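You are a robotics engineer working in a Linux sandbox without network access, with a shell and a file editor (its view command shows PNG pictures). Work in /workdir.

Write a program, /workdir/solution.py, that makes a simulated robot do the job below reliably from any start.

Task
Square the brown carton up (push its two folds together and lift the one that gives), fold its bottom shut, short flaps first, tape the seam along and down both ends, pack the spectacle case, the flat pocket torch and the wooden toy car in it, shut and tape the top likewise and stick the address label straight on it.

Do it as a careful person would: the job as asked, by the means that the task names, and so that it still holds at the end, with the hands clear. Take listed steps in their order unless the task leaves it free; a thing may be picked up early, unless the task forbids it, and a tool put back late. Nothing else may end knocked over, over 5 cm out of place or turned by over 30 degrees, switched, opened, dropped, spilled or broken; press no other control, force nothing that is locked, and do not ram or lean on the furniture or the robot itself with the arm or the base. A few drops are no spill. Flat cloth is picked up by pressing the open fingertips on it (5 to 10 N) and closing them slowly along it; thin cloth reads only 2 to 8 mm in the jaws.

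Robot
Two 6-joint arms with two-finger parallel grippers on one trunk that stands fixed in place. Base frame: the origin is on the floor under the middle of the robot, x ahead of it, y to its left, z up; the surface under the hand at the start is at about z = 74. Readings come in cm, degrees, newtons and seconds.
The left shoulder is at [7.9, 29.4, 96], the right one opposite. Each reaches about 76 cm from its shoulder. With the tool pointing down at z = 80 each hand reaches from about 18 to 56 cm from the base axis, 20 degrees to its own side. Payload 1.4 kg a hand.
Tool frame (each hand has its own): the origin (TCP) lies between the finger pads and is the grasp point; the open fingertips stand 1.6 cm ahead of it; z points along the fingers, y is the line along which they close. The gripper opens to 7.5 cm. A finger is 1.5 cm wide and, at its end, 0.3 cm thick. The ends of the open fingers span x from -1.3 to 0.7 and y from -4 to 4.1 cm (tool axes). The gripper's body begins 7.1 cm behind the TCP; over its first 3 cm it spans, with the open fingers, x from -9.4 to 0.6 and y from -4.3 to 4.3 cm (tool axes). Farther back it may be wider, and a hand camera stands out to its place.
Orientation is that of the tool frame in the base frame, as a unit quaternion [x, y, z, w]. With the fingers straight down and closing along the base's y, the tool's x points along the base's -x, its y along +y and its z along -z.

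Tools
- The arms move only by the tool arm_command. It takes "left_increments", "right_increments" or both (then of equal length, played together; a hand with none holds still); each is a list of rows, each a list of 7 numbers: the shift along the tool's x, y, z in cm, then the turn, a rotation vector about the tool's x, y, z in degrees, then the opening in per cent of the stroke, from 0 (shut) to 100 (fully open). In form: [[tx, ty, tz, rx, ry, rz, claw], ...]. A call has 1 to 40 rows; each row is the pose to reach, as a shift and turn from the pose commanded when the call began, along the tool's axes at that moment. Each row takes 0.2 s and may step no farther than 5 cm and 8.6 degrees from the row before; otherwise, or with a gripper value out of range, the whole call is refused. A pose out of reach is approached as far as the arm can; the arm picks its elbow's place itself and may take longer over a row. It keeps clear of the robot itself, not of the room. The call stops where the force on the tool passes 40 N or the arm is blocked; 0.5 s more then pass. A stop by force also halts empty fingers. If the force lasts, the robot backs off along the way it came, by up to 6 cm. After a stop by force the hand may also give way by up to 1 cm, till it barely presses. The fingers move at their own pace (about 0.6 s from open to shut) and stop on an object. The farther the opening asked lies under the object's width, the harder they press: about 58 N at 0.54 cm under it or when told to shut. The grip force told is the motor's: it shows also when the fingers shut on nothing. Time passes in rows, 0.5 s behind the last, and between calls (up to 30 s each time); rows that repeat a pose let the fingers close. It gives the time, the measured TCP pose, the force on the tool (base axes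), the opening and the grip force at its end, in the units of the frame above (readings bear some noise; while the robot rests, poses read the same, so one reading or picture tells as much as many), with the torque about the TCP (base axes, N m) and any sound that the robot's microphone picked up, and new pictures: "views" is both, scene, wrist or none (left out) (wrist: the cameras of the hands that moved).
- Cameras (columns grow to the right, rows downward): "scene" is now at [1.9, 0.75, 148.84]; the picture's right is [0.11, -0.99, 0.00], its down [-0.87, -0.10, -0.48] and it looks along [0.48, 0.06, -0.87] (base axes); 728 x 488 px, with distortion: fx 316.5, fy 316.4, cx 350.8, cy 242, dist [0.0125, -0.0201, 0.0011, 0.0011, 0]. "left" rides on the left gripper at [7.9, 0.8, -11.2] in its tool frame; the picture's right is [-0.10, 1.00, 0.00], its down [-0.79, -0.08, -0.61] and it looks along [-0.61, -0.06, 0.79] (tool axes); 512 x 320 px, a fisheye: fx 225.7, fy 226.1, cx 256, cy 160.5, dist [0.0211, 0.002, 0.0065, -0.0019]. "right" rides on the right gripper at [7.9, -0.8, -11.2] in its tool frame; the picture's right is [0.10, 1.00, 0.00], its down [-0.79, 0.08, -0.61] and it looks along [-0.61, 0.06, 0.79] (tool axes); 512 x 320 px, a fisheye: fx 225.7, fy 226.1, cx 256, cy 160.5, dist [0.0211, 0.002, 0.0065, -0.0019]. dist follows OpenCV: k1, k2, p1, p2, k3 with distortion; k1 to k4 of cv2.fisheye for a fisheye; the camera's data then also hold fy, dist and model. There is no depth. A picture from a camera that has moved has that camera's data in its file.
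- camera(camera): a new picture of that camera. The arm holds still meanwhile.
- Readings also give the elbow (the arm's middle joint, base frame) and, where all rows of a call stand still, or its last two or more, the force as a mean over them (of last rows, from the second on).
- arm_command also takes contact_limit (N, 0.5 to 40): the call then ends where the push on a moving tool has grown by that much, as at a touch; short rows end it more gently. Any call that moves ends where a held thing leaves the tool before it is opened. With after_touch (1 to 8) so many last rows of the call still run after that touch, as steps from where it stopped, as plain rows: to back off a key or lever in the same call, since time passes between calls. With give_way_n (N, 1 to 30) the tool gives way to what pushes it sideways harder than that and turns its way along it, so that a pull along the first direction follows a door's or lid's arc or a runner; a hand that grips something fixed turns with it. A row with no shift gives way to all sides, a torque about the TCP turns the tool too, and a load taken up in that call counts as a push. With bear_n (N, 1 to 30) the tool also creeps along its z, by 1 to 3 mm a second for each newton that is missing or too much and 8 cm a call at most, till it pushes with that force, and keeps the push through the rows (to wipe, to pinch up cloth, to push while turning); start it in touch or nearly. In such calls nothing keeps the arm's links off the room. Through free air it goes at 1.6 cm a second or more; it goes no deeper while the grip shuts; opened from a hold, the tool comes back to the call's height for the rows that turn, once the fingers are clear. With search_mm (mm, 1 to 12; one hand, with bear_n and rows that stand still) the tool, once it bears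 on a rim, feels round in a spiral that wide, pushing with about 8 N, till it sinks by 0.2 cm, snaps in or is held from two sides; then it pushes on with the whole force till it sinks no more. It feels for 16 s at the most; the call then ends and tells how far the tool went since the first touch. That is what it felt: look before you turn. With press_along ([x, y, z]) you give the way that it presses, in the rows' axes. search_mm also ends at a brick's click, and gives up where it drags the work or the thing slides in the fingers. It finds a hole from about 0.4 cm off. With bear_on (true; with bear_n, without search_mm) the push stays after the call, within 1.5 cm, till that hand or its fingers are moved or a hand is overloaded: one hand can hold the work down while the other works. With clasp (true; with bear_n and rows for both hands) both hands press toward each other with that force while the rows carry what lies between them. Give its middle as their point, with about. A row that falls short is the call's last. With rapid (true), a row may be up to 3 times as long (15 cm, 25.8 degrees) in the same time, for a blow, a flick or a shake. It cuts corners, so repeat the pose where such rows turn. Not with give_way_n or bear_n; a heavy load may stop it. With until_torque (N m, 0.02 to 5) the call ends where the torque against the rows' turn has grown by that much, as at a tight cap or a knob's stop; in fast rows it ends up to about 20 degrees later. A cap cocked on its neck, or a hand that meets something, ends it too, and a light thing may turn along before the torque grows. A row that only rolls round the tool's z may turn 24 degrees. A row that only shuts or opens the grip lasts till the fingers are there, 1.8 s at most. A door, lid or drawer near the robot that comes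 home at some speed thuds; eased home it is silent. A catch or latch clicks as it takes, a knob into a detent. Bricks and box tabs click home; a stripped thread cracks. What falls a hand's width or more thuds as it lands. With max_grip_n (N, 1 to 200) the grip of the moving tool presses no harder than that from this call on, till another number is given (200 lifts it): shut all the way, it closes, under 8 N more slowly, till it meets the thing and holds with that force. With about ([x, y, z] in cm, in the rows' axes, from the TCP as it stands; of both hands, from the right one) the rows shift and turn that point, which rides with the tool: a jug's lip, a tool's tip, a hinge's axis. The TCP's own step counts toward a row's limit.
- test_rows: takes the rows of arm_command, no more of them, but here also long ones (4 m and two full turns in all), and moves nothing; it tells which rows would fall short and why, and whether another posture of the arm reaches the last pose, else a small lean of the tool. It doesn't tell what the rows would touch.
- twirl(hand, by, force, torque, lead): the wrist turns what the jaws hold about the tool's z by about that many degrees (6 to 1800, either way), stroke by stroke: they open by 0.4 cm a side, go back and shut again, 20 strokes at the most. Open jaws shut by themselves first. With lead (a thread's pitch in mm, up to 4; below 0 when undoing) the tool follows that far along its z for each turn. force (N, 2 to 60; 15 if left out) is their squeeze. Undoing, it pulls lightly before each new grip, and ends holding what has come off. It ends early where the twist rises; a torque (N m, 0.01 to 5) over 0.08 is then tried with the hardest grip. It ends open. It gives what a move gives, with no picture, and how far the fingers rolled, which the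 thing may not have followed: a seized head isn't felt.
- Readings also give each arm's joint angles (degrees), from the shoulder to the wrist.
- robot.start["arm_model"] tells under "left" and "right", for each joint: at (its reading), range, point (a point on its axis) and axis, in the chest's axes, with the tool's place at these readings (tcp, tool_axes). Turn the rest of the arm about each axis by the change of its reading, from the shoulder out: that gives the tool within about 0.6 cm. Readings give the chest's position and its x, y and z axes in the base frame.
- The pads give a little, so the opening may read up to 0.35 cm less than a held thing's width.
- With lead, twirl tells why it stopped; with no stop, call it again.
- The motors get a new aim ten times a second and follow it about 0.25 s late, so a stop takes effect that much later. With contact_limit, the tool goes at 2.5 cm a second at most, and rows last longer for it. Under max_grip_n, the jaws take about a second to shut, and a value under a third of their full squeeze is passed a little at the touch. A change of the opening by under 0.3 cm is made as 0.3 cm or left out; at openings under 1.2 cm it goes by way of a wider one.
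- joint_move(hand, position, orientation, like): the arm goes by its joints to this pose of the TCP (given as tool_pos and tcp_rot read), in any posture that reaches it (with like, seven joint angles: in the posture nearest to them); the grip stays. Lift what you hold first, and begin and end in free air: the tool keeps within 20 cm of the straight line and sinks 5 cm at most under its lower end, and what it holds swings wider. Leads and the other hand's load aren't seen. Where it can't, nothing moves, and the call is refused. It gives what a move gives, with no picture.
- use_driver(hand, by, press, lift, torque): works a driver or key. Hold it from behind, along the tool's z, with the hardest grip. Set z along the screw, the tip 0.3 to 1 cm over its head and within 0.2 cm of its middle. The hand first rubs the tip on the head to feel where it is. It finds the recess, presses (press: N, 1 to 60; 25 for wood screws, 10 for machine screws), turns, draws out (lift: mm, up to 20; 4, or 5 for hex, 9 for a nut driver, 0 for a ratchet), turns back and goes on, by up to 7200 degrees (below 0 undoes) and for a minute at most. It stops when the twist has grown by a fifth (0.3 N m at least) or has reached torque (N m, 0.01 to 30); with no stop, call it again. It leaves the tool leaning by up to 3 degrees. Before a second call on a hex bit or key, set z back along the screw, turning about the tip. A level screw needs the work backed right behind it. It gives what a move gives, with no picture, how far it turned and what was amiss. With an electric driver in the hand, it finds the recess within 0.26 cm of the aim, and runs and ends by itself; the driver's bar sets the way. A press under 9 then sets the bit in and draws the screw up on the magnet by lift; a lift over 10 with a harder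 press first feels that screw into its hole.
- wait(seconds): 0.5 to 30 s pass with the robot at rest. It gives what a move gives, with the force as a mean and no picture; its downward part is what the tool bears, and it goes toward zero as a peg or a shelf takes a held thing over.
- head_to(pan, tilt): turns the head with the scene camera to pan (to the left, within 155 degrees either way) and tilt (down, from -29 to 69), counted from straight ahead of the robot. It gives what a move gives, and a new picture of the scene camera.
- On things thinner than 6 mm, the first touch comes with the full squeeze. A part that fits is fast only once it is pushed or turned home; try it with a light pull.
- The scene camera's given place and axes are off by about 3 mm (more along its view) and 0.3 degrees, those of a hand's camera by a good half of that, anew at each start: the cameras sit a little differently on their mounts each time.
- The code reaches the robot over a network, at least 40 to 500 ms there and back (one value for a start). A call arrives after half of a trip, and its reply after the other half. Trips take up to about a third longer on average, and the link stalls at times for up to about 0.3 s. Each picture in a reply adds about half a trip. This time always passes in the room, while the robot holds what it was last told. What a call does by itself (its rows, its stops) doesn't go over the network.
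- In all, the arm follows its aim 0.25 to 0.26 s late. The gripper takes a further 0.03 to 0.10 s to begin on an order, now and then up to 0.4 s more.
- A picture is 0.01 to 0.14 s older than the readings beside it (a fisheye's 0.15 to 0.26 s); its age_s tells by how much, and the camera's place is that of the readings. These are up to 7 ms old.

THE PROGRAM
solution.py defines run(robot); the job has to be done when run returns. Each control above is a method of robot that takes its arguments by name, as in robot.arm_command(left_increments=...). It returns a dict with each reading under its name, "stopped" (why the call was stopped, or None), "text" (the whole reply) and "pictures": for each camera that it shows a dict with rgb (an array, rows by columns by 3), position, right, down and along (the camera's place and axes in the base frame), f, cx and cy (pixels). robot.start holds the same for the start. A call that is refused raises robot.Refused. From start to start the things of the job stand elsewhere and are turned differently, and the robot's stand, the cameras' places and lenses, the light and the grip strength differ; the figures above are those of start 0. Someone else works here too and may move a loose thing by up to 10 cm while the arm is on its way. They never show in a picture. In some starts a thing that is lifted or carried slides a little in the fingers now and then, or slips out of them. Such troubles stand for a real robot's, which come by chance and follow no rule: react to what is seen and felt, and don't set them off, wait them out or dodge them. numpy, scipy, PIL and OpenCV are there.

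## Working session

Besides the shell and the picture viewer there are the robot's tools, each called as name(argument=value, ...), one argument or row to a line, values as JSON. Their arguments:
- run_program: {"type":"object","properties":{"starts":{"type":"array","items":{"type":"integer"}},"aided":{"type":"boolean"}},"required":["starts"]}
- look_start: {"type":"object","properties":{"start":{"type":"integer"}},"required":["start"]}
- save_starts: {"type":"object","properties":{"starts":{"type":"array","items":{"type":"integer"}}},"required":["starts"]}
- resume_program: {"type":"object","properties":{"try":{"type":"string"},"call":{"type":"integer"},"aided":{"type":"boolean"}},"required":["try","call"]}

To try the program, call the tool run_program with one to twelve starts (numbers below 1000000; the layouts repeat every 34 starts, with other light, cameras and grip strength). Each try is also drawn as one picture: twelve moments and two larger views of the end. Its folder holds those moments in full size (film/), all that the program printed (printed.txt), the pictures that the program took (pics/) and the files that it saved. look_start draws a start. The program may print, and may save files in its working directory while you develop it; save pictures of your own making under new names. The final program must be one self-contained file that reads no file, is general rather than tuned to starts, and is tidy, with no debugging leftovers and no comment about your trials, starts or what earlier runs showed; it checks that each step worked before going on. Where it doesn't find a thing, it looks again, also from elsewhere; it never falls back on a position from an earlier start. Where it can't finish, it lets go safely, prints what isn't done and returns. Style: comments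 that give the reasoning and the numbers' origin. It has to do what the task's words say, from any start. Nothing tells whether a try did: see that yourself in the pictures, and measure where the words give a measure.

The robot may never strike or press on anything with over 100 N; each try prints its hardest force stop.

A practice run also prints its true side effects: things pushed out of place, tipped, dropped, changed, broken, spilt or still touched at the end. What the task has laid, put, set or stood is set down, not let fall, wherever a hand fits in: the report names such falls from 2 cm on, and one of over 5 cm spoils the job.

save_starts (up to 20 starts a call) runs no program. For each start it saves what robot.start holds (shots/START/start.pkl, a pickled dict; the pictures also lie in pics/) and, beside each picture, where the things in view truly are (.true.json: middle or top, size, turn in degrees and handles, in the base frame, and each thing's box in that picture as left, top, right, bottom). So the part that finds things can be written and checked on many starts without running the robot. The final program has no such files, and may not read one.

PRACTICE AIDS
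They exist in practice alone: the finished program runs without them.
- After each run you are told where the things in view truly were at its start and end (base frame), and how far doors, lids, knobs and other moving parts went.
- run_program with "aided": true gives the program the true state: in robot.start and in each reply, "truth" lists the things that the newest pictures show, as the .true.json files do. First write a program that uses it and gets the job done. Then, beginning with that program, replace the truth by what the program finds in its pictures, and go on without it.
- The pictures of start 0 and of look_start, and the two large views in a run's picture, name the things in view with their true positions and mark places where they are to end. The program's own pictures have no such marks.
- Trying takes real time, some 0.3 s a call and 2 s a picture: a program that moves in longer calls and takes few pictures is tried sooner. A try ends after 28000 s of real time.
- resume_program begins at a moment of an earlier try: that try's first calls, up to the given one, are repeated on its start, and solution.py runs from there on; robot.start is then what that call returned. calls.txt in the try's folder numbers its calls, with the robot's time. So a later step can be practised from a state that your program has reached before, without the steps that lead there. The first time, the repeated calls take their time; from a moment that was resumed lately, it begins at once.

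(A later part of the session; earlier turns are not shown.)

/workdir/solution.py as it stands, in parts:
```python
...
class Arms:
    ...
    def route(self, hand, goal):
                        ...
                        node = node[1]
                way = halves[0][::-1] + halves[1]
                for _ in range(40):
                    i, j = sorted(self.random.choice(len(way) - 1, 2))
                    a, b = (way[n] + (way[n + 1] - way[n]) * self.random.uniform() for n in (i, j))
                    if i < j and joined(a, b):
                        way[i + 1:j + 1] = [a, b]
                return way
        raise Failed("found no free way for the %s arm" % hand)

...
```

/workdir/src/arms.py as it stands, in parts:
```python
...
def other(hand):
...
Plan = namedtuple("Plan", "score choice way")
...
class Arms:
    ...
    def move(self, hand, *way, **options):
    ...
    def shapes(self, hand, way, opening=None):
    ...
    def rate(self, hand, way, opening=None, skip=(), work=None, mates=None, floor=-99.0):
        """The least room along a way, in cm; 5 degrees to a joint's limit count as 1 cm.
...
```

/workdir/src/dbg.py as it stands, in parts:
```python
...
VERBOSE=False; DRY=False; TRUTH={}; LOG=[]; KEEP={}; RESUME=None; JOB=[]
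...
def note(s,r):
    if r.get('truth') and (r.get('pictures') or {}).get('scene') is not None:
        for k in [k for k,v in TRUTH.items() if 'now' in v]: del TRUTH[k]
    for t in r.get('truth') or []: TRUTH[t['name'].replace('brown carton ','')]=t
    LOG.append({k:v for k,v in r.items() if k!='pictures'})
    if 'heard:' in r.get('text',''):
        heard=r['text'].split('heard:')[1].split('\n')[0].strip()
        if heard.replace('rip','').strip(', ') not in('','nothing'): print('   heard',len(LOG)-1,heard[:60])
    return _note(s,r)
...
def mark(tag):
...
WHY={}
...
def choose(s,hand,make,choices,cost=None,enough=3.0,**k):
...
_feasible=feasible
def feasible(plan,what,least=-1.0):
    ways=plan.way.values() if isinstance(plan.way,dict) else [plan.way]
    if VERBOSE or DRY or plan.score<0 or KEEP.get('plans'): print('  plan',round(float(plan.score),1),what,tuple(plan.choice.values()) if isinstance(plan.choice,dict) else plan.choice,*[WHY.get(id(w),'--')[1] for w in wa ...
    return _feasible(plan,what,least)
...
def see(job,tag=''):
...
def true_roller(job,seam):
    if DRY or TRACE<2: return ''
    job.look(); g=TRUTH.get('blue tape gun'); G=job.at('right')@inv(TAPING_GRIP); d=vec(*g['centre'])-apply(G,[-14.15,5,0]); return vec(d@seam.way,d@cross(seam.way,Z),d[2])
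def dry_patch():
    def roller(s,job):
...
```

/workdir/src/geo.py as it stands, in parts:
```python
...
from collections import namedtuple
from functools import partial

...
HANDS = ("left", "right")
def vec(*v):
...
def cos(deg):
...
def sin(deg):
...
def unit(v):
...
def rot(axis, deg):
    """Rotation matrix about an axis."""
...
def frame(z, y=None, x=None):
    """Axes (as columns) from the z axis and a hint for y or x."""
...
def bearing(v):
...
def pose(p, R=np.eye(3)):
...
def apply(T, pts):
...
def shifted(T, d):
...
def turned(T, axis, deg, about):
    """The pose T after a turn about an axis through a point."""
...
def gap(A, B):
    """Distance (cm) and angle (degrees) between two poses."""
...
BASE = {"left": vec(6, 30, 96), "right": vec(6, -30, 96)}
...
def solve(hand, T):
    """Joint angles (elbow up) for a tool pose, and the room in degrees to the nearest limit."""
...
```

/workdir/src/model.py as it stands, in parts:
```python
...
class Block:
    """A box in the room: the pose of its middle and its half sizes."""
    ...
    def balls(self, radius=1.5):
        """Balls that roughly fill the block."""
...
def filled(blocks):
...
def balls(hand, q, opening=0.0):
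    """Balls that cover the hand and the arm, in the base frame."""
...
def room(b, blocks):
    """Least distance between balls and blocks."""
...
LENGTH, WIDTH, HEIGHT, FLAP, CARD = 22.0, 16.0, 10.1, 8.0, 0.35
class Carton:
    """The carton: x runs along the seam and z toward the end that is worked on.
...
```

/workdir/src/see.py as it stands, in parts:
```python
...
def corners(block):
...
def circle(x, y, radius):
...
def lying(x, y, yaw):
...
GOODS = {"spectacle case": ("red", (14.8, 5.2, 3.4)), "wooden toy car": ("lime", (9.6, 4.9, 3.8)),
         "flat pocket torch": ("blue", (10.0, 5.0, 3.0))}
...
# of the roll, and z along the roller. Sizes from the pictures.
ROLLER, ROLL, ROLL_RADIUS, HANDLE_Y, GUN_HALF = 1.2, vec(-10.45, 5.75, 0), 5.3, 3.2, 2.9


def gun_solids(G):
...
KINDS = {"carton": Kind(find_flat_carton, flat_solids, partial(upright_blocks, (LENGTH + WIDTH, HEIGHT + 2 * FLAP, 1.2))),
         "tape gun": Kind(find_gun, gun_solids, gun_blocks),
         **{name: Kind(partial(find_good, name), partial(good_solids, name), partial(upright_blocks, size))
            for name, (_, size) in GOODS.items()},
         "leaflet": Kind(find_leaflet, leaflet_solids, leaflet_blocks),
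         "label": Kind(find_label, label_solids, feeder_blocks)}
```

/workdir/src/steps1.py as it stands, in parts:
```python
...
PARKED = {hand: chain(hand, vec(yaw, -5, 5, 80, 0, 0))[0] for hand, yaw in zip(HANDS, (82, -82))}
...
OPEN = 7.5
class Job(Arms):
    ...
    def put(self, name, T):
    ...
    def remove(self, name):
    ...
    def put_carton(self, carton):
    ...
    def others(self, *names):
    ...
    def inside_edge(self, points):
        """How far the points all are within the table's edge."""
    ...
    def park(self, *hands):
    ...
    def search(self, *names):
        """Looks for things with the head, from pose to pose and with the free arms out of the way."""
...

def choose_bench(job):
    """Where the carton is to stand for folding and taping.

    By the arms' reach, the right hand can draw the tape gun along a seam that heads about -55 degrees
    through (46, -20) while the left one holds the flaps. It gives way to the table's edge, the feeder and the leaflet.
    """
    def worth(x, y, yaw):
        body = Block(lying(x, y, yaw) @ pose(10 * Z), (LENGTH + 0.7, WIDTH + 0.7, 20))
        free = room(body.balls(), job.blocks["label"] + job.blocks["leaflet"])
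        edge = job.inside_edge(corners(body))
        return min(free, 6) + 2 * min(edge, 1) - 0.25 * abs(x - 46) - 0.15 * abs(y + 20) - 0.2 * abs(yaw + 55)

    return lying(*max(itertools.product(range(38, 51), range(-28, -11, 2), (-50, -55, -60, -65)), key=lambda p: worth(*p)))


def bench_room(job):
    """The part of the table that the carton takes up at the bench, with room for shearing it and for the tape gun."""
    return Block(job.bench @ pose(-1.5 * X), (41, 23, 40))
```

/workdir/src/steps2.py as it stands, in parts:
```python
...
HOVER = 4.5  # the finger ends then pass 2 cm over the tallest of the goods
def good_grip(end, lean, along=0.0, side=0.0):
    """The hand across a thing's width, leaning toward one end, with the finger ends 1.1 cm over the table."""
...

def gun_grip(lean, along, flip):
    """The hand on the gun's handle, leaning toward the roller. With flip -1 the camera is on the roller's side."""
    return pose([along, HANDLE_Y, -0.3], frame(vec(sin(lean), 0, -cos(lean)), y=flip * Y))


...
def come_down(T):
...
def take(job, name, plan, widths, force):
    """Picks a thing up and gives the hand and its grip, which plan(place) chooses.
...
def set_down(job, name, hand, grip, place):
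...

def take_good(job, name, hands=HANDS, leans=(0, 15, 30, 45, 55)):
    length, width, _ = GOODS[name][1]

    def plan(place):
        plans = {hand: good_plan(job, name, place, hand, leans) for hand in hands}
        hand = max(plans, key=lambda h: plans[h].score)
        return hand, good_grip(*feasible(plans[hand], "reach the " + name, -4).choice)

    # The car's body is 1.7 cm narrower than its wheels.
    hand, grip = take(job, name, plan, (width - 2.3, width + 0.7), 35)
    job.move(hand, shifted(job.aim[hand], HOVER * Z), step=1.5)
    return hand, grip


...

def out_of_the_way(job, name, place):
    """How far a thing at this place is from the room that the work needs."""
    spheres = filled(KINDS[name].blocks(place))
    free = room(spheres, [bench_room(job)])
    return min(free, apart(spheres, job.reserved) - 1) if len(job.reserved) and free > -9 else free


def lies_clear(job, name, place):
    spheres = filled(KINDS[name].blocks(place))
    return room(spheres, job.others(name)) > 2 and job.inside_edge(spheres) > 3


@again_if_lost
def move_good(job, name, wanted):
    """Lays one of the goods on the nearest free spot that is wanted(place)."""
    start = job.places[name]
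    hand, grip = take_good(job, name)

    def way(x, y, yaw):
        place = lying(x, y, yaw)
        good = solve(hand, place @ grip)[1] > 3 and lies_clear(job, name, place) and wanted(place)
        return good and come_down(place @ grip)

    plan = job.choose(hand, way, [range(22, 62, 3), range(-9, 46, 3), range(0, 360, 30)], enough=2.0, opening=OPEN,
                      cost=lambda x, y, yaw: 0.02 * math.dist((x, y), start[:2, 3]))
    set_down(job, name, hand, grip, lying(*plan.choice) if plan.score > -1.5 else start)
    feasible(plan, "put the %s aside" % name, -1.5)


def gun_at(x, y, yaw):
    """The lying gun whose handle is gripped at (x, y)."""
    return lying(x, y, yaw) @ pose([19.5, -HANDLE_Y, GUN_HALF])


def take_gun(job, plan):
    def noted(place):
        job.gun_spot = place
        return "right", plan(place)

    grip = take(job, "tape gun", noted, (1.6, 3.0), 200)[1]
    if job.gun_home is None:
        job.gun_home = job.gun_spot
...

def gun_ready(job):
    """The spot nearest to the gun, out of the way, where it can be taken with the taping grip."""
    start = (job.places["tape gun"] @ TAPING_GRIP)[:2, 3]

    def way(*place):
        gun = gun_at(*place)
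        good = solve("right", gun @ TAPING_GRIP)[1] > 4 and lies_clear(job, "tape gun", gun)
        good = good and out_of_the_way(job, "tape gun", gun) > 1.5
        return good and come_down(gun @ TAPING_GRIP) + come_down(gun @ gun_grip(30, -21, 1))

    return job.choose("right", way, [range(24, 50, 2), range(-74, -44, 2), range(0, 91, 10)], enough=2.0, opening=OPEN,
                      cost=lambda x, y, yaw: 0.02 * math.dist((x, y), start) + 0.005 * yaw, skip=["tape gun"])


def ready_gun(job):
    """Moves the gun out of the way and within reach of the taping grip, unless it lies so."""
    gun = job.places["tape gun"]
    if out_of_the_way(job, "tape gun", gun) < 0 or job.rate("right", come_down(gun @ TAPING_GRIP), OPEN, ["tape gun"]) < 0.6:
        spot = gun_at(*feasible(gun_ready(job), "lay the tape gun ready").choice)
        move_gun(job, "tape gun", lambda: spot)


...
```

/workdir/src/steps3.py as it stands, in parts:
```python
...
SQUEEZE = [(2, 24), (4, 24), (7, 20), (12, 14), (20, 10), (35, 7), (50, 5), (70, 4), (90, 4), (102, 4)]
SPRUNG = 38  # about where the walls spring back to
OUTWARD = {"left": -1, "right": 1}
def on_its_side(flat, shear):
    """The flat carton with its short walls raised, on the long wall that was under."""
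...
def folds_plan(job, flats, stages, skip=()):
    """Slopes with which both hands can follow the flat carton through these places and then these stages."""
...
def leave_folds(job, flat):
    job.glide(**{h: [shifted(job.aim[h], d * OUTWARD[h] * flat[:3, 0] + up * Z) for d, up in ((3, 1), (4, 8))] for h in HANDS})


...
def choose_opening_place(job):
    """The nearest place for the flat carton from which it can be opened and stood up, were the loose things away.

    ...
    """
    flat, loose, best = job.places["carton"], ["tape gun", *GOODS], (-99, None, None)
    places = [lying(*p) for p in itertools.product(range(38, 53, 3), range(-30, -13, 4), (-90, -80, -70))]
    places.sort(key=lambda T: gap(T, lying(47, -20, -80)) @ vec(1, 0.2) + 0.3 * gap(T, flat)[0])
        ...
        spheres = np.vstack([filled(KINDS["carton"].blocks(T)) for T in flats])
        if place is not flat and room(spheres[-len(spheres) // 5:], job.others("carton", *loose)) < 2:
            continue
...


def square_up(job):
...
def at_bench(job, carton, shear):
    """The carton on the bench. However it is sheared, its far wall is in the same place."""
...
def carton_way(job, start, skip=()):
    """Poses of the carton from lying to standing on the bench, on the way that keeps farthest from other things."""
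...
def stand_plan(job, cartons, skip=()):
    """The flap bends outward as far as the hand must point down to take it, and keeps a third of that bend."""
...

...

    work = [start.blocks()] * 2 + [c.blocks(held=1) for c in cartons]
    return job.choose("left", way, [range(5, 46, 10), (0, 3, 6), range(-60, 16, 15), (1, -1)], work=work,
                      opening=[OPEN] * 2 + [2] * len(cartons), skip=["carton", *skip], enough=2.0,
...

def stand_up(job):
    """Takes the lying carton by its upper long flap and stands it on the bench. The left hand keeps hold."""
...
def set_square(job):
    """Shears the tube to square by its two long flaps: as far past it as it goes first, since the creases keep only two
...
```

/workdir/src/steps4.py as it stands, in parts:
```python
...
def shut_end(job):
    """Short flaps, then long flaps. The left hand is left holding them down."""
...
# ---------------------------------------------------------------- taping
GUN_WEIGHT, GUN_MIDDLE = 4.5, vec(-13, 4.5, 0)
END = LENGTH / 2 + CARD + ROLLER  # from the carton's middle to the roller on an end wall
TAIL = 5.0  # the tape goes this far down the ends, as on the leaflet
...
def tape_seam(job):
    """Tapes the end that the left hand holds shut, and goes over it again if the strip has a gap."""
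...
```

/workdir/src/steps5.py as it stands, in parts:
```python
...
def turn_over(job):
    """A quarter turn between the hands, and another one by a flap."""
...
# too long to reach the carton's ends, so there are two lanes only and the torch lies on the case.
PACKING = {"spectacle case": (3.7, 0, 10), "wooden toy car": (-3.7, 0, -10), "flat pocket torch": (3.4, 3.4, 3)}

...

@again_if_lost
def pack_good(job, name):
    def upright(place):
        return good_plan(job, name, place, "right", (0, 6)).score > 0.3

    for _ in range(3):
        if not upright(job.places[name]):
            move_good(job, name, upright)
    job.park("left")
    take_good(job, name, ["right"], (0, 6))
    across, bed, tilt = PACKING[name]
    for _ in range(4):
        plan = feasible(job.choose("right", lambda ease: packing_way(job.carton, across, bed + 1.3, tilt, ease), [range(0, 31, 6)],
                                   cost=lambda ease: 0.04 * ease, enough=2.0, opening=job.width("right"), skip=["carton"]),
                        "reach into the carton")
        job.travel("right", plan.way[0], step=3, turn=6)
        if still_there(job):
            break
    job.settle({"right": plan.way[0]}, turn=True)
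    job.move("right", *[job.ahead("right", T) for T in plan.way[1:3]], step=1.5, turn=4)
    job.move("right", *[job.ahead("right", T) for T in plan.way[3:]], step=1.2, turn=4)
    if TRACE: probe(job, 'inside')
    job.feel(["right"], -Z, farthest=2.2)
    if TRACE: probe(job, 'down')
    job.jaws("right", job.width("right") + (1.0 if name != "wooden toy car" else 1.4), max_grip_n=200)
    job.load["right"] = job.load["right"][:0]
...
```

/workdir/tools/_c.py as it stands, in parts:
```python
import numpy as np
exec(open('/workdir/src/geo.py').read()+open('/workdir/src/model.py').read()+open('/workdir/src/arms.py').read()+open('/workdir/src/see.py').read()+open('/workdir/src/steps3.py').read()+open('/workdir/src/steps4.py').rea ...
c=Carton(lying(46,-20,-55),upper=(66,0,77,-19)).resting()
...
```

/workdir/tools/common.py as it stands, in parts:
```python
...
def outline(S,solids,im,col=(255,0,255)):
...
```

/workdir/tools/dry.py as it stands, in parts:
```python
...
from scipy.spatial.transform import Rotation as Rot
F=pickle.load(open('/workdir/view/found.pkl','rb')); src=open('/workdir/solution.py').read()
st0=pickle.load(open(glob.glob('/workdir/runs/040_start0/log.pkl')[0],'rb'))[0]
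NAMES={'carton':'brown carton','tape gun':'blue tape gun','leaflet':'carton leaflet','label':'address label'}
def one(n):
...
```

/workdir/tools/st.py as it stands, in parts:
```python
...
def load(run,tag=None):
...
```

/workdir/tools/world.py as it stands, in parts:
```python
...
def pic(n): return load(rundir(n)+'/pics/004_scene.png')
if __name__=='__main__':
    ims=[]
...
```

```bash
cd /workdir && cat > tools/map.py <<'EOF'
# top-down map of layouts: ./py tools/map.py n...
import sys; exec(open('/workdir/tools/st.py').read())
F=pickle.load(open('/workdir/view/found.pkl','rb')); NAMES={'carton':'brown carton','tape gun':'blue tape gun','leaflet':'carton leaflet','label':'address label'}
COL={'carton':(60,120,190),'tape gun':(0,140,255),'spectacle case':(40,40,200),'wooden toy car':(40,190,40),'flat pocket torch':(220,90,20),'leaflet':(120,120,120),'label':(0,0,0)}
S=2.6
def px(p): p=np.asarray(p); return np.stack([(62-p[...,1])*S,(100-p[...,0])*S],-1).round().astype(np.int32)
def canvas(outline,tag):
    im=np.full((int(100*S),int(160*S),3),255,np.uint8); cv2.fillConvexPoly(im,px(outline[:,0]),(215,235,215))
    for h in HANDS:
        for r in (48,60): cv2.circle(im,tuple(px(BASE[h][:2]).tolist()),int(r*S),(200,170,170),1)
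    cv2.rectangle(im,tuple(px((14.5,43)).tolist()),tuple(px((0,-43)).tolist()),(90,90,90),1); cv2.putText(im,tag,(4,16),0,.55,(0,0,0),2); return im
def blocks(im,bs,c):
    for b in bs: cv2.polylines(im,[cv2.convexHull(px(corners(b)[:,:2]))],True,c,1)
def sheet(ims,c=3):
    ims=ims+[ims[0]*0]*(-len(ims)%c); cv2.imwrite('/workdir/view/a.png',np.vstack([np.hstack(ims[i:i+c]) for i in range(0,len(ims),c)]))
if __name__=='__main__':
    ims=[]
    for n in map(int,sys.argv[1:]):
        im=canvas(F[n]['outline'],str(n))
        for k in KINDS: blocks(im,KINDS[k].blocks(F[n][NAMES.get(k,k)]),COL[k])
        ims.append(im)
    sheet(ims)
EOF
./py tools/map.py 5 6 7 12 16 23 24 26 31 2 9 22
```

```text
(no output)
```

View /workdir/view/a.png

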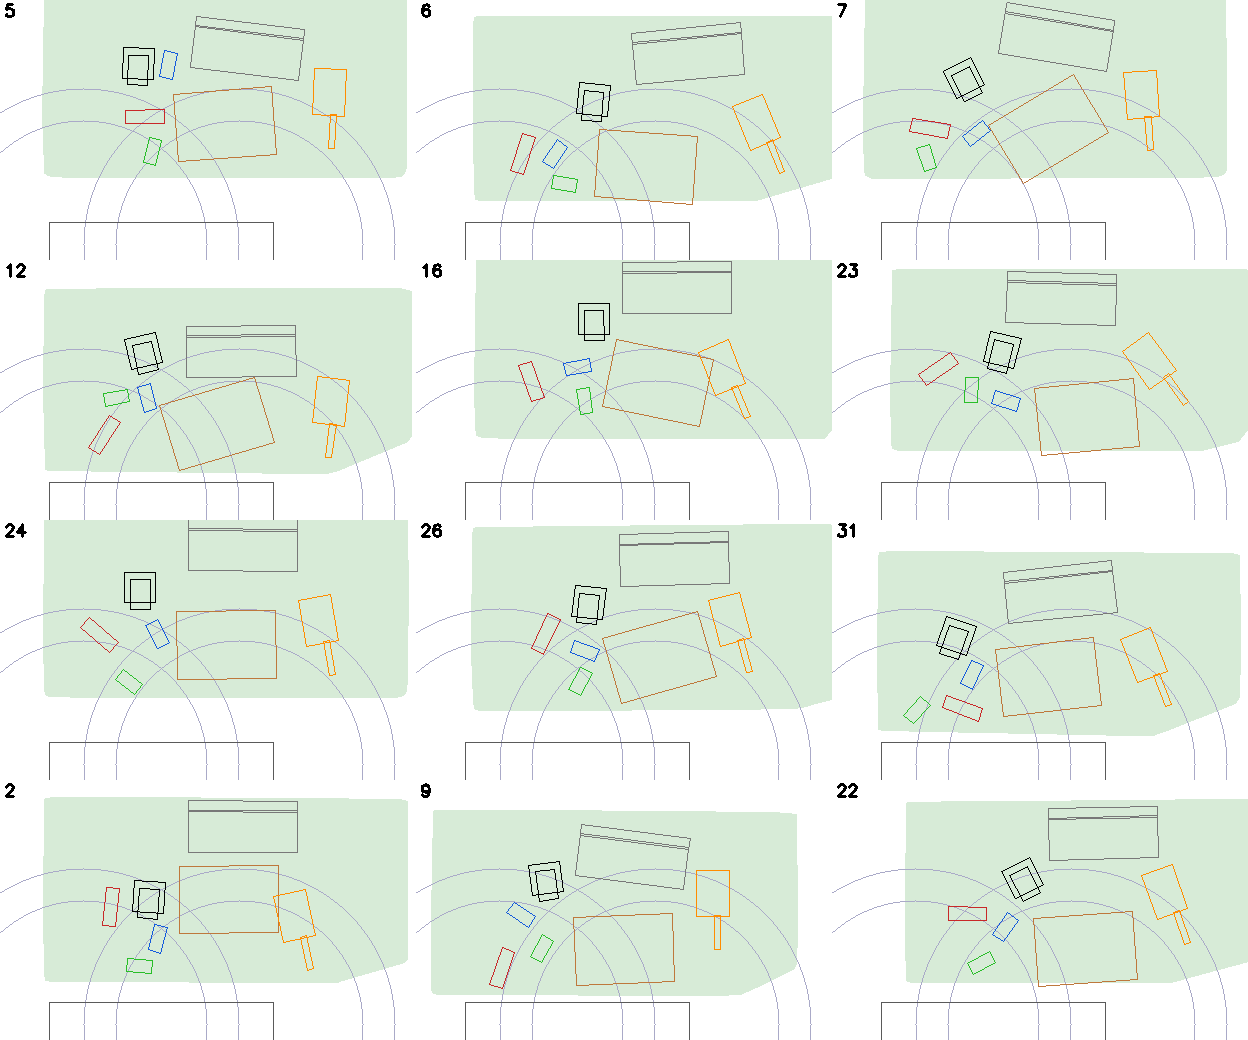

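```bash
cd /workdir && cat > src/e41.py <<'EOF'
def main(job):
    job.search(*KINDS); job.bench=lying(*BENCH)
    for n in list(job.places): job.remove(n)
    job.outline=np.array([[[10,-90]],[[100,-90]],[[100,60]],[[10,60]]],np.float32)
    job.put('tape gun',gun_at(34,-64,20)); job.put('wooden toy car',lying(60,40,0))
    for low in ((0,0,0,0),None):
        job.put_carton(at_bench(job,Carton(job.bench,lower=low),90))
        shut_end(job); tape_seam(job)
        if low: turn_over(job)
EOF
./build e41; cat > /tmp/b.py <<'EOF'
import sys,re,itertools
s=open('/workdir/tools/dry.py').read().split("os.chdir")[0]; sys.argv=['x']; import os; os.environ['LIM']='1.0'; exec(s); os.chdir('/tmp')
def f(b):
    global src
    src0=src; src=src0+'\nBENCH=%r\n'%(b,)+'_f=feasible\ndef feasible(p,w,l=0): return _f(p,w,-50)\n'
    o=one(3); src=src0; L=[l.strip() for l in o.split('\n')[1:]]
    P=sorted((float(l.split()[1]),' '.join(l.split()[2:]).split(' (')[0][:14],' '.join(re.findall(r'[lr] [a-zA-Z0-9/ =-]+@\d+',l.split(')')[-1]))) for l in L if l.startswith('plan'))
    M=sorted((float(l.split()[4]),l.split()[-1]) for l in L if l.startswith('!!'))
    return f"{b} {P[0] if P else ''} {M[0] if M else ''} {[l[14:50] for l in L if l.startswith('FAILED')] or ''}"
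from multiprocessing import Pool
with Pool(2) as p:
    for o in p.imap(f,list(itertools.product((38,41,44,47),(-18,-22,-26,-30),(-48,-55,-63)))): print(o,flush=True)
EOF
time ./py /tmp/b.py
```

```text
(38, -18, -48) (-2.3, 'take a long fl', 'l q3=-99@4') (-13.1, 'finish_long_flap') 
(38, -18, -55) (-2.3, 'take a long fl', 'l own@0') (-13.9, 'finish_long_flap') 
(38, -18, -63) (-2.3, 'take a long fl', 'l q3=-99@4') (-12.1, 'finish_long_flap') 
(38, -22, -48) (-1.9, 'take a long fl', 'l own@4') (-5.8, 'finish_long_flap') 
(38, -22, -55) (-1.4, 'take a long fl', 'l own@0') (-7.0, 'finish_long_flap') 
(38, -22, -63) (-1.7, 'hold the short', 'r mate@2')  
(38, -26, -48) (-0.4, 'take a long fl', 'l own@0')  ["'found no place to turn the carton o"]
(38, -26, -55) (-1.4, 'take a long fl', 'l own@0')  
(38, -26, -63) (-0.1, 'take a long fl', 'l work3/ball6@4')  
(38, -30, -48) (-1.5, 'press a short ', 'r q5=-123@0') (-6.0, 'hold_short_flaps') ["'found no place to turn the carton o"]
(38, -30, -55) (-0.0, 'hold the short', 'r q5=-116@0')  ["'found no place to turn the carton o"]
(38, -30, -63) (-0.2, 'clasp the cart', 'l own@0 r work0/ball31@1')  
(41, -18, -48) (-1.6, 'take a long fl', 'l q3=-95@4') (-10.0, 'finish_long_flap') 
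(41, -18, -55) (-1.4, 'take a long fl', 'l q3=-90@4') (-2.6, 'finish_long_flap') 
(41, -18, -63) (-1.5, 'take a long fl', 'l q3=-95@4') (-7.9, 'finish_long_flap') 
(41, -22, -48) (-0.2, 'take a long fl', 'l q3=-89@4') (-3.4, 'finish_long_flap') 
(41, -22, -55) (-0.4, 'hold the short', 'r mate@2')  
(41, -22, -63) (-0.3, 'take a long fl', 'l q3=-89@4') (-2.5, 'finish_long_flap') 
(41, -26, -48) (-0.3, 'hold the short', 'r mate@2')  ["'found no place to turn the carton o"]
(41, -26, -55) (-0.1, 'take a long fl', 'l work3/ball6@4')  
(41, -26, -63) (-0.1, 'take a long fl', 'l work3/ball6@4')  
(41, -30, -48) (-1.7, 'press a short ', 'r q5=-124@0') (-7.5, 'hold_short_flaps') ["'found no place to turn the carton o"]
(41, -30, -55) (-0.2, 'hold the short', 'r q5=-117@0')  ["'found no place to turn the carton o"]
(41, -30, -63) (-0.1, 'take a long fl', 'l work3/ball6@4')  
(44, -18, -48) (-0.8, 'take a long fl', 'l q3=-87@4')  
(44, -18, -55) (-0.8, 'take a long fl', 'l q3=-87@4')  
(44, -18, -63) (-0.7, 'take a long fl', 'l q3=-91@4') (-3.8, 'finish_long_flap') 
(44, -22, -48) (-0.1, 'take a long fl', 'l work3/ball6@4')  
(44, -22, -55) (-0.1, 'take a long fl', 'l work3/ball6@4')  
(44, -22, -63) (0.3, 'hold the short', 'r mate@2')  
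(44, -26, -48) (-0.5, 'hold the short', 'r q5=-118@0')  ["'found no place to turn the carton o"]
(44, -26, -55) (-0.3, 'lay the tape g', 'r reach@2')  
(44, -26, -63) (0.5, 'take a long fl', 'l work10/ball10@4')  
(44, -30, -48) (-1.7, 'hold the short', 'r q5=-126@0') (-8.6, 'hold_short_flaps') ["'found no place to turn the carton o"]
(44, -30, -55) (-0.3, 'hold the short', 'r mate@2')  ["'found no place to turn the carton o"]
(44, -30, -63) (0.0, 'clasp the cart', 'l own@0 r tape gun@0')  
(47, -18, -48) (-0.1, 'take a long fl', 'l q3=-88@4') (-2.9, 'finish_long_flap') 
(47, -18, -55) (-0.1, 'take a long fl', 'l q3=-88@4') (-3.0, 'finish_long_flap') 
(47, -18, -63) (-1.3, 'hold the carto', 'l mate@4') (-10.7, 'draw_tape') 
(47, -22, -48) (0.1, 'take a long fl', 'l own@0')  
(47, -22, -55) (0.5, 'take a long fl', 'l work10/ball10@4')  
(47, -22, -63) (-0.1, 'hold the carto', 'l mate@3')  
(47, -26, -48) (-0.7, 'hold the short', 'r q5=-119@0') (-1.6, 'hold_short_flaps') ["'found no place to turn the carton o"]
(47, -26, -55) (0.5, 'take a long fl', 'l work10/ball10@4')  
(47, -26, -63) (0.5, 'hold the carto', 'l reach@0') (-1.2, 'draw_tape') 
(47, -30, -48) (-1.9, 'hold the short', 'r q5=-125@0') (-7.5, 'hold_short_flaps') ["'found no place to turn the carton o"]
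(47, -30, -55) (-0.4, 'hold the short', 'r q5=-117@0') (-1.5, 'draw_tape') ["'found no place to turn the carton o"]
(47, -30, -63) (-0.1, 'fold a short f', 'l reach@6') (-1.4, 'draw_tape') 
real	1m50.904s
user	3m36.192s
sys	0m0.136s
```

```bash
cd /workdir && python3 - <<'EOF'
s=open('src/steps1.py').read()
a=s.index('def choose_bench'); b=s.index('def bench_room')
s=s[:a]+'''def choose_bench(job):
    """Where the carton is to stand for folding and taping.

    By the joints' ranges, the right hand can draw the tape gun along a seam that heads -57 degrees through (46, -23)
    while the left one holds the flaps; nearer to the robot, the seam has to be farther right and more across.
    The place gives way to the table's edge, the feeder and the leaflet.
    """
    def place(nearer, aside, turn):
        return lying(46 - nearer, -23 - 0.4 * nearer + aside, -57 - 0.7 * nearer + turn)

    def worth(nearer, aside, turn):
        body = Block(place(nearer, aside, turn) @ pose(10 * Z), (LENGTH + 0.7, WIDTH + 0.7, 20))
        free = room(body.balls(), job.blocks["label"] + job.blocks["leaflet"])
        edge = job.inside_edge(corners(body))
        return min(free, 6) + 2 * min(edge, 1) - 0.25 * abs(nearer) - 0.3 * abs(aside) - 0.2 * abs(turn)

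    return place(*max(itertools.product(range(-3, 9), (-4, -2, 0, 2, 4), (-5, 0, 5)), key=lambda choice: worth(*choice)))


'''+s[b:]
open('src/steps1.py','w').write(s)

s=open('src/steps2.py').read()
s=s.replace('''def gun_grip(lean, along, flip):
    """The hand on the gun's handle, leaning toward the roller. With flip -1 the camera is on the roller's side."""
    return pose([along, HANDLE_Y, -0.3], frame(vec(sin(lean), 0, -cos(lean)), y=flip * Y))
''','''def gun_grip(lean, along, flip, side=0.0):
    """The hand on the gun's handle, leaning toward the roller. With flip -1 the camera is on the roller's side."""
    return pose([along, HANDLE_Y, -0.3 + sin(abs(side))], rot(X, side) @ frame(vec(sin(lean), 0, -cos(lean)), y=flip * Y))
''')
a=s.index('def take_good'); b=s.index('def out_of_the_way')
s=s[:a]+'''def good_grips(job, name, place, hand, upright=False):
    """The grips with which a hand can take a good there, the best first, each with its score."""
    found = []
    choices = [(0, 6), [0], [0]] if upright else [(0, 15, 30, 42, 50), (0, 1.5, 3, 4), (0, -12, 12)]
    for end, lean, along, side in itertools.product((1, -1), *choices):
        grip, cost = good_grip(end, lean, along, side), 0.015 * lean + 0.3 * along + 0.08 * abs(side)
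        score = min(2.0, job.rate(hand, come_down(place @ grip), OPEN, [name], floor=-3)) - cost
        if score > -4:
            found.append(Plan(score, hand, grip))
    return sorted(found, key=lambda plan: -plan.score)


def take_good(job, name, plan):
    width = GOODS[name][1][1]
    # The car's body is 1.7 cm narrower than its wheels.
    hand, grip = take(job, name, plan, (width - 2.3, width + 0.7), 35)
    job.move(hand, shifted(job.aim[hand], HOVER * Z), step=1.5)
    return hand, grip


'''+s[b:]
a=s.index('def lies_clear'); b=s.index('def gun_at')
s=s[:a]+'''def lies_clear(job, name, place):
    """The gun's handle may jut out over the table's edge, for the gun rests on its roll."""
    blocks = KINDS[name].blocks(place)
    return job.inside_edge(corners(blocks[0])) > 1.5 and room(filled(blocks), job.others(name)) > 2


def moving_plan(job, name, wanted):
    """The hand, the grip and the nearest free spot that is wanted(place) for one of the goods."""
    start, best = job.places[name], Plan(-99.0, None, None)
    spots = [lying(*spot) for spot in itertools.product(range(22, 62, 3), range(-9, 52, 3), range(0, 360, 30))]
    suits = lru_cache(None)(lambda i: lies_clear(job, name, spots[i]) and wanted(spots[i]))
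    for score, hand, grip in sorted((plan for hand in HANDS for plan in good_grips(job, name, start, hand)[:6]),
                                    key=lambda plan: -plan.score):
        if score > best.score + 0.5:
            plan = job.choose(hand, lambda i: solve(hand, spots[i] @ grip)[1] > 3 and suits(i) and come_down(spots[i] @ grip),
                              [range(len(spots))], cost=lambda i: 0.015 * math.dist(spots[i][:2, 3], start[:2, 3]),
                              enough=2.0, opening=OPEN, skip=[name])
            if min(score, plan.score) > best.score:
                best = Plan(min(score, plan.score), (hand, grip), spots[plan.choice[0]])
    return best


@again_if_lost
def move_good(job, name, wanted):
    plans = []

    def plan(place):
        plans.append(feasible(moving_plan(job, name, wanted), "move the " + name, -4))
        return plans[-1].choice

    set_down(job, name, *take_good(job, name, plan), plans[-1].way)


'''+s[b:]
a=s.index('@again_if_lost\ndef move_gun'); b=s.index('def gun_ready')
s=s[:a]+'''@again_if_lost
def move_gun(job, name, goals):
    """Lays the gun at the first of the goals that the hand reaches well, with a grip that suits both places.

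    Where the handle lies across the arm's reach, the hand has to lean sideways; the jaws then turn the gun with them.
    """
    plans = []

    def plan(place):
        def way(i, lean, along, flip, first, last):
            return come_down(place @ gun_grip(lean, along, flip, first)) + come_down(goals[i] @ gun_grip(lean, along, flip, last))

        def cost(i, lean, along, flip, first, last):
            return 0.1 * i + 0.01 * abs(lean - 20) - 0.15 * (along + 21) + 0.06 * (abs(first) + abs(last))

        choices = [range(len(goals)), range(-10, 51, 10), (-21, -24, -26), (1, -1), (0, -9, 9, -18, 18), (0, -8, 8)]
        plans.append(feasible(job.choose("right", way, choices, cost, enough=1.5, opening=OPEN, skip=[name]), "move the tape gun", -2.5))
        return gun_grip(*plans[-1].choice[1:5])

    take_gun(job, plan)
    i, lean, along, flip, _, last = plans[-1].choice
    set_down(job, name, "right", gun_grip(lean, along, flip, last), goals[i])


'''+s[b:]
s=s.replace('move_gun(job, "tape gun", lambda: spot)','move_gun(job, "tape gun", [spot])')
s=s.replace("range(24, 50, 2), range(-74, -44, 2), range(0, 91, 10)]","range(20, 50, 2), range(-78, -44, 2), range(-20, 91, 10)]").replace("0.005 * yaw, skip","0.005 * abs(yaw), skip")
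s+='''

def return_gun(job):
    """Lays the gun back where it was, or as near to that as the hand reaches."""
    home = job.gun_home
    if max(np.divide(gap(job.places["tape gun"], home), (1.5, 6))) > 1:
        middle = apply(home, GUN_MIDDLE)
        nearer = unit((BASE["right"] - middle) * vec(1, 1, 0))
        move_gun(job, "tape gun", [shifted(turned(home, Z, turn, middle), by * nearer) for by in (0, 1.2, 2.4) for turn in (0, -8, -16)])
'''
open('src/steps2.py','w').write(s)
s=open('src/geo.py').read().replace('from functools import partial','from functools import lru_cache, partial'); open('src/geo.py','w').write(s)
s=open('src/steps4.py').read().replace('GUN_WEIGHT, GUN_MIDDLE = 4.5, vec(-13, 4.5, 0)\n',''); open('src/steps4.py','w').write(s)
s=open('src/see.py').read().replace("3.2, 2.9\n","3.2, 2.9\nGUN_WEIGHT, GUN_MIDDLE = 4.5, vec(-13, 4.5, 0)\n"); open('src/see.py','w').write(s)
s=open('src/steps3.py').read()
s=s.replace('''shifted(job.aim[h], d * OUTWARD[h] * flat[:3, 0] + up * Z) for d, up in ((3, 1), (4, 8))]''','''shifted(job.aim[h], 3 * OUTWARD[h] * flat[:3, 0] + up * (Z - 0.3 * X)) for up in (1, 7)]''')
open('src/steps3.py','w').write(s)
s=open('src/steps5.py').read()
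a=s.index('@again_if_lost\ndef pack_good'); b=s.index('    across, bed, tilt = PACKING')
s=s[:a]+'''def within_reach(job, name, place):
    """Whether the right hand can take a good there from straight above, as it has to for packing."""
    return any(plan.score > 0.3 for plan in good_grips(job, name, place, "right", upright=True))


@again_if_lost
def pack_good(job, name):
    def grip(place):
        return "right", feasible(max(good_grips(job, name, place, "right", upright=True), default=Plan(-99, None, None),
                                     key=lambda plan: plan.score), "reach the " + name).way

    for _ in range(3):
        if not within_reach(job, name, job.places[name]):
            move_good(job, name, partial(within_reach, job, name))
    job.park("left")
    take_good(job, name, grip)
'''+s[b:]
s+='''

def pack(job):
    """The car may go in at any time, so it goes first if it lies at hand or where the others have to be passed on."""
    case, car, torch = PACKING
    for name in (case, torch, car):
        for blocking in (car, torch):
            if (name not in job.places or within_reach(job, name, job.places[name])
                    or moving_plan(job, name, partial(within_reach, job, name)).score > -1):
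                break
            if blocking == car and car in job.places:
                pack_good(job, car)
            elif blocking == torch != name:
                move_good(job, torch, lambda place: place[1, 3] > 22)
        if name in job.places:
            pack_good(job, name)
'''
open('src/steps5.py','w').write(s)
s=open('src/dbg.py').read()
s=s.replace("ways=plan.way.values() if isinstance(plan.way,dict) else [plan.way]","ways=plan.way.values() if isinstance(plan.way,dict) else [plan.way]\n    if isinstance(plan.way,np.ndarray): return (print('  plan',round(float(plan.score),1),what,'()',plan.choice[0],plan.way[:2,3]) if VERBOSE or DRY or plan.score<0 or KEEP.get('plans') else 0) or _feasible(plan,what,least)")
open('src/dbg.py','w').write(s)
EOF
cat > src/e40.py <<'EOF'
def main(job):
    job.search(*KINDS); job.bench=choose_bench(job); mark('survey')
    square_up(job); job.park('right'); stand_up(job); set_square(job); ready_gun(job)
    shut_end(job); tape_seam(job); turn_over(job)
    pack(job)
    shut_end(job); tape_seam(job); return_gun(job)
EOF
./build e40; time LIM=-0.15 ./py tools/dry.py -h
```

```text
0: cpu 9 46 -23 -57 moves 8 slid 47 -18 -80 | 1: cpu 8 46 -23 -57 moves 7 | 2: cpu 33 46 -23 -57 moves 8 slid 50 -26 -80 slid 50 -30 -90 | 3: cpu 9 46 -23 -57 moves 8 slid 47 -18 -80 | 4: cpu 10 46 -23 -57 moves 7 slid 47 -22 -70 | 5: cpu 6 46 -23 -57 moves 7 | 6: cpu 17 46 -23 -57 moves 6 slid 44 -30 -80 | 7: cpu 41 46 -23 -57 moves 9 | 8: cpu 8 47 -23 -56 moves 9 | 9: cpu 11 41 -25 -60 moves 1 slid 41 -14 -80 | 10: cpu 9 46 -23 -57 moves 9 | 11: cpu 9 46 -23 -57 moves 9 | 12: cpu 2 38 -26 -63 moves 0 slid 38 -18 -90 | 13: cpu 10 46 -23 -57 moves 8 | 14: cpu 8 47 -23 -56 moves 8 | 15: cpu 10 46 -23 -57 moves 9 slid 47 -18 -80 | 16: cpu 9 46 -23 -57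 moves 10 | 17: cpu 10 46 -23 -57 moves 9 slid 47 -18 -80 | 18: cpu 8 47 -23 -56 moves 8 | 19: cpu 14 46 -23 -57 moves 9 slid 47 -14 -90 | 20: cpu 9 46 -23 -57 moves 8 | 21: cpu 9 46 -23 -57 moves 9 | 22: cpu 22 43 -24 -59 moves 7 slid 44 -26 -70 | 23: cpu 10 46 -23 -57 moves 8 slid 47 -22 -70 | 24: cpu 9 46 -23 -57 moves 9 | 25: cpu 17 42 -25 -60 moves 10 slid 41 -14 -70 | 26: cpu 13 46 -23 -57 moves 9 slid 47 -18 -80 | 27: cpu 9 46 -23 -57 moves 9 slid 47 -18 -80 | 28: cpu 24 45 -23 -58 moves 9 slid 47 -30 -90 | 29: cpu 9 46 -23 -57 moves 8 slid 47 -18 -80 | 30: cpu 17 46 -23 -57 moves 8 slid 50 -26 -90 | 31: cpu 26 44 -24 -58 moves 8 slid 44 -18 -90 | 32: cpu 8 46 -23 -57 moves 10 | 33: cpu 20 43 -24 -59 moves 7 slid 44 -18 -90
slide the carton l label@1 r reach@0 => 2:-1.9 
move the flat pocket torch None -  => 5:-99.0 
FAILED Failed('found no way to move the flat pocket torch') 1189', 'take_good:1147', 'take:1079', 'plan:1186'] => 5 
stand the carton up l reach@7 => 6:-0.8 
reach the carton's folds l flat pocket torch@6 r reach@0 => 7:-1.1 
take the near flap r q3@0 => 8:-0.5 
stand the carton up l own@0 => 9:-2.0 12:-3.6 22:-1.0 
FAILED Failed('found no way to stand the carton up') stand_up:1485'] => 9 12 
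take the near flap r work1/ball3@6 => 10:-0.2 11:-0.2 13:-0.2 24:-0.2 32:-0.2 
move the flat pocket torch  => 16:-0.2 32:-1.0 
stand the carton up l reach@9 => 25:-1.7 
margin left stand_up => 25:-2.9 
margin left set_square => 25:-3.8 25:-3.8 
margin left off_flap => 25:-8.9 
margin left park => 25:-1.5 
real	3m48.875s
user	7m24.721s
sys	0m0.269s
```

```bash
cd /workdir && cat > /tmp/a.py <<'EOF'
import sys
exec(open('/workdir/tools/map.py').read().split("if __name__")[0])
def mk(n):
    job=load('064',0); job.places={}; job.blocks={}; job.load={h:np.zeros((0,4)) for h in HANDS}; job.outline=F[n]['outline']
    for k in KINDS: job.put(k,F[n][NAMES.get(k,k)])
    job.bench=choose_bench(job); return job
n=int(sys.argv[1]); job=mk(n); loose=["tape gun",*GOODS]; print(job.places['carton'][:2,3],bearing(job.places['carton'][:3,0]),job.bench[:2,3]); res=[]
for p in itertools.product(range(32,48,3),range(-38,-5,4),range(-110,-49,10)):
    place=lying(*p); r=room(filled(KINDS['carton'].blocks(place)),job.others('carton',*loose))
    if r<1.5: continue
    cartons=carton_way(job,on_its_side(place,SPRUNG),loose); a=stand_plan(job,cartons,loose)
    if a.score<-1.2: continue
    b=folds_plan(job,[place],SQUEEZE[::3],loose)
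    res.append((round(float(min(a.score,b.score)),1),p,round(float(r),1),round(float(a.score),1),a.choice,WHY[id(a.way)][1],round(float(b.score),1),[WHY[id(w)][1] for w in (b.way or {}).values()]))
res.sort(key=lambda e:-e[0])
for r in res[:8]: print(*r)
EOF
(./py /tmp/a.py 9 > /tmp/o9 &  ./py /tmp/a.py 12 > /tmp/o12; wait); cat /tmp/o9 /tmp/o12
```

```text
[ 35.  -17.9] -87.75977199638216 [ 41. -25.]
0.5 (44, -26, -100) 1.9 0.5 (45, 3, -60, -1) l own@0=1.5 1.9 ['l label@1=2.8', 'r q3=70@5=3.5']
0.5 (44, -22, -100) 2.4 0.5 (45, 3, -60, -1) l own@0=1.5 1.6 ['l label@1=2.5', 'r q3=64@5=4.6']
0.5 (44, -18, -100) 2.9 0.5 (45, 3, -60, -1) l own@0=1.5 1.4 ['l table@6=2.3', 'r q3=59@5=5.7']
0.5 (44, -14, -100) 2.7 0.5 (45, 3, -60, -1) l own@0=1.5 1.4 ['l table@6=2.3', 'r table@2=6.6']
0.2 (44, -18, -90) 1.6 0.2 (45, 3, -60, -1) l own@0=1.2 1.9 ['l label@6=2.1', 'r q3=70@5=3.5']
-0.6 (41, -30, -110) 1.5 -0.6 (45, 6, -60, -1) l own@0=0.5 1.7 ['l reach@2=2.4', 'r q3=64@5=4.7']
-0.6 (41, -26, -110) 2.0 -0.6 (45, 6, -60, -1) l own@0=0.5 1.7 ['l reach@2=4.6', 'r q3=58@5=5.8']
-0.6 (41, -22, -110) 2.5 -0.6 (45, 6, -60, -1) l own@0=0.5 1.6 ['l label@1=2.6', 'r table@2=6.6']
[ 37.  -21.2] -73.24911473378302 [ 38.  -26.2]
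```

```bash
cd /workdir && sed -i 's/\[range(5, 46, 10), (0, 3, 6), range(-60, 16, 15), (1, -1)\]/[range(5, 66, 10), (0, 3, 6), range(-60, 16, 15), (1, -1)]/; s/range(-30, -13, 4), (-90, -80, -70))/range(-30, -13, 4), (-100, -90, -80, -70))/' src/steps3.py && ./build e40 && sed -i 's/a.score<-1.2/a.score<-2.5/; s/r<1.5/r<1.0/; s/range(32,48,3)/range(36,44,1)/' /tmp/a.py && ./py /tmp/a.py 12
```

```text
[ 37.  -21.2] -73.24911473378302 [ 38.  -26.2]
0.4 (40, -10, -110) 1.1 0.4 (65, 6, -60, -1) l own@0=1.9 1.6 ['l label@6=1.9', 'r own@1=5.4']
0.1 (41, -6, -100) 1.2 0.1 (65, 6, -60, -1) l own@0=1.6 2.0 ['l label@2=4.8', 'r table@1=6.6']
-0.3 (39, -10, -110) 1.8 -0.3 (65, 6, -60, -1) l own@0=1.2 1.7 ['l label@6=2.8', 'r own@1=4.4']
-0.3 (39, -6, -110) 1.4 -0.3 (65, 6, -60, -1) l own@0=1.2 2.0 ['l label@2=2.5', 'r own@1=4.4']
-0.5 (40, -14, -100) 1.0 -0.5 (65, 6, -60, -1) l own@0=1.0 2.0 ['l label@6=2.8', 'r table@1=6.6']
-0.5 (40, -10, -100) 1.7 -0.5 (65, 6, -60, -1) l own@0=1.0 2.0 ['l label@2=3.6', 'r table@1=6.6']
-0.5 (40, -6, -100) 2.2 -0.5 (65, 6, -60, -1) l own@0=1.0 2.0 ['l label@2=5.7', 'r table@2=6.6']
-0.6 (38, -14, -110) 1.4 -0.6 (65, 6, -60, -1) l own@0=0.8 1.7 ['l label@6=2.7', 'r own@1=3.4']
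```

```bash
cd /workdir && sed -i 's/itertools.product(range(38, 53, 3), range(-30, -13, 4)/itertools.product((38, 40, 42, 44, 47, 50), range(-30, -9, 4)/; s/job.others("carton", \*loose)) < 2:/job.others("carton", *loose)) < 1.5:/' src/steps3.py && ./build e40 && LIM=-0.15 ./py tools/dry.py -h 9 12 25 22 6 33 3 1
```

```text
9: cpu 10 41 -25 -60 moves 8 slid 44 -18 -90 | 12: cpu 22 38 -26 -63 moves 10 slid 40 -10 -100 | 25: cpu 12 42 -25 -60 moves 10 slid 42 -18 -80 | 22: cpu 11 43 -24 -59 moves 7 slid 42 -22 -80 | 6: cpu 10 46 -23 -57 moves 6 slid 42 -22 -80 | 33: cpu 6 43 -24 -59 moves 1 | 3: cpu 9 46 -23 -57 moves 7 | 1: cpu 8 46 -23 -57 moves 7
stand the carton up l own@0 => 12:-0.5 
FAILED Failed('found no free way for the right arm') 1189', 'set_down:1109', 'travel:611', 'route:607'] => 33 
```

```bash
cd /workdir && sed 's/        raise Failed("found no free way for the %s arm" % hand)/        print("ROUTE",tight,places,ends,[len(t) for t in trees]); raise Failed("x")/' -i solution.py && ./py tools/dry.py -v 33 | tail -8; ./py tools/map.py 33 25 12
```

```text
33: t38 calls 20 cpu 6 bench 43 -24 -59 moves 1
   == survey #2 t8 cpu0
   plan 2.0 move the flat pocket torch () left [34.  6.]
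   == moved flat pocket torch #12 t27 cpu1
   plan 1.6 move the wooden toy car () right [25.  9.]
   ROUTE [np.float64(0.9904049731385407), np.float64(-6.059409015932105)] [array([47. ,  1.2, 81.2]), array([25. ,  9. , 81.2])] [array([ 32.5,  63. , -42.9,  69.9,   0. , 1
   FAILED Failed('x') ['square_up:1416', 'make_room:1260', 'move_good:1189', 'set_down:1109', 'travel:611', 'route:607']
```

```bash
cd /workdir && python3 - <<'EOF'
s=open('src/steps2.py').read()
s=s.replace('''                              enough=2.0, opening=OPEN, skip=[name])
            if min(score''','''                              enough=2.0, opening=OPEN, skip=[name], mates=job.shapes(other(hand), [PARKED[other(hand)]] * 2))
            if min(score''')
s=s.replace('''        return plans[-1].choice

    set_down''','''        job.park(other(plans[-1].choice[0]))
        return plans[-1].choice

    set_down''')
open('src/steps2.py','w').write(s)
EOF
./build e40 && LIM=-0.15 ./py tools/dry.py -h 33 3 0 8 14
```

```text
33: cpu 10 43 -24 -59 moves 8 slid 42 -22 -80 | 3: cpu 8 46 -23 -57 moves 7 | 0: cpu 10 46 -23 -57 moves 8 slid 47 -18 -80 | 8: cpu 8 47 -23 -56 moves 9 | 14: cpu 9 47 -23 -56 moves 8
take the near flap r q3@0 => 8:-0.5 
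```

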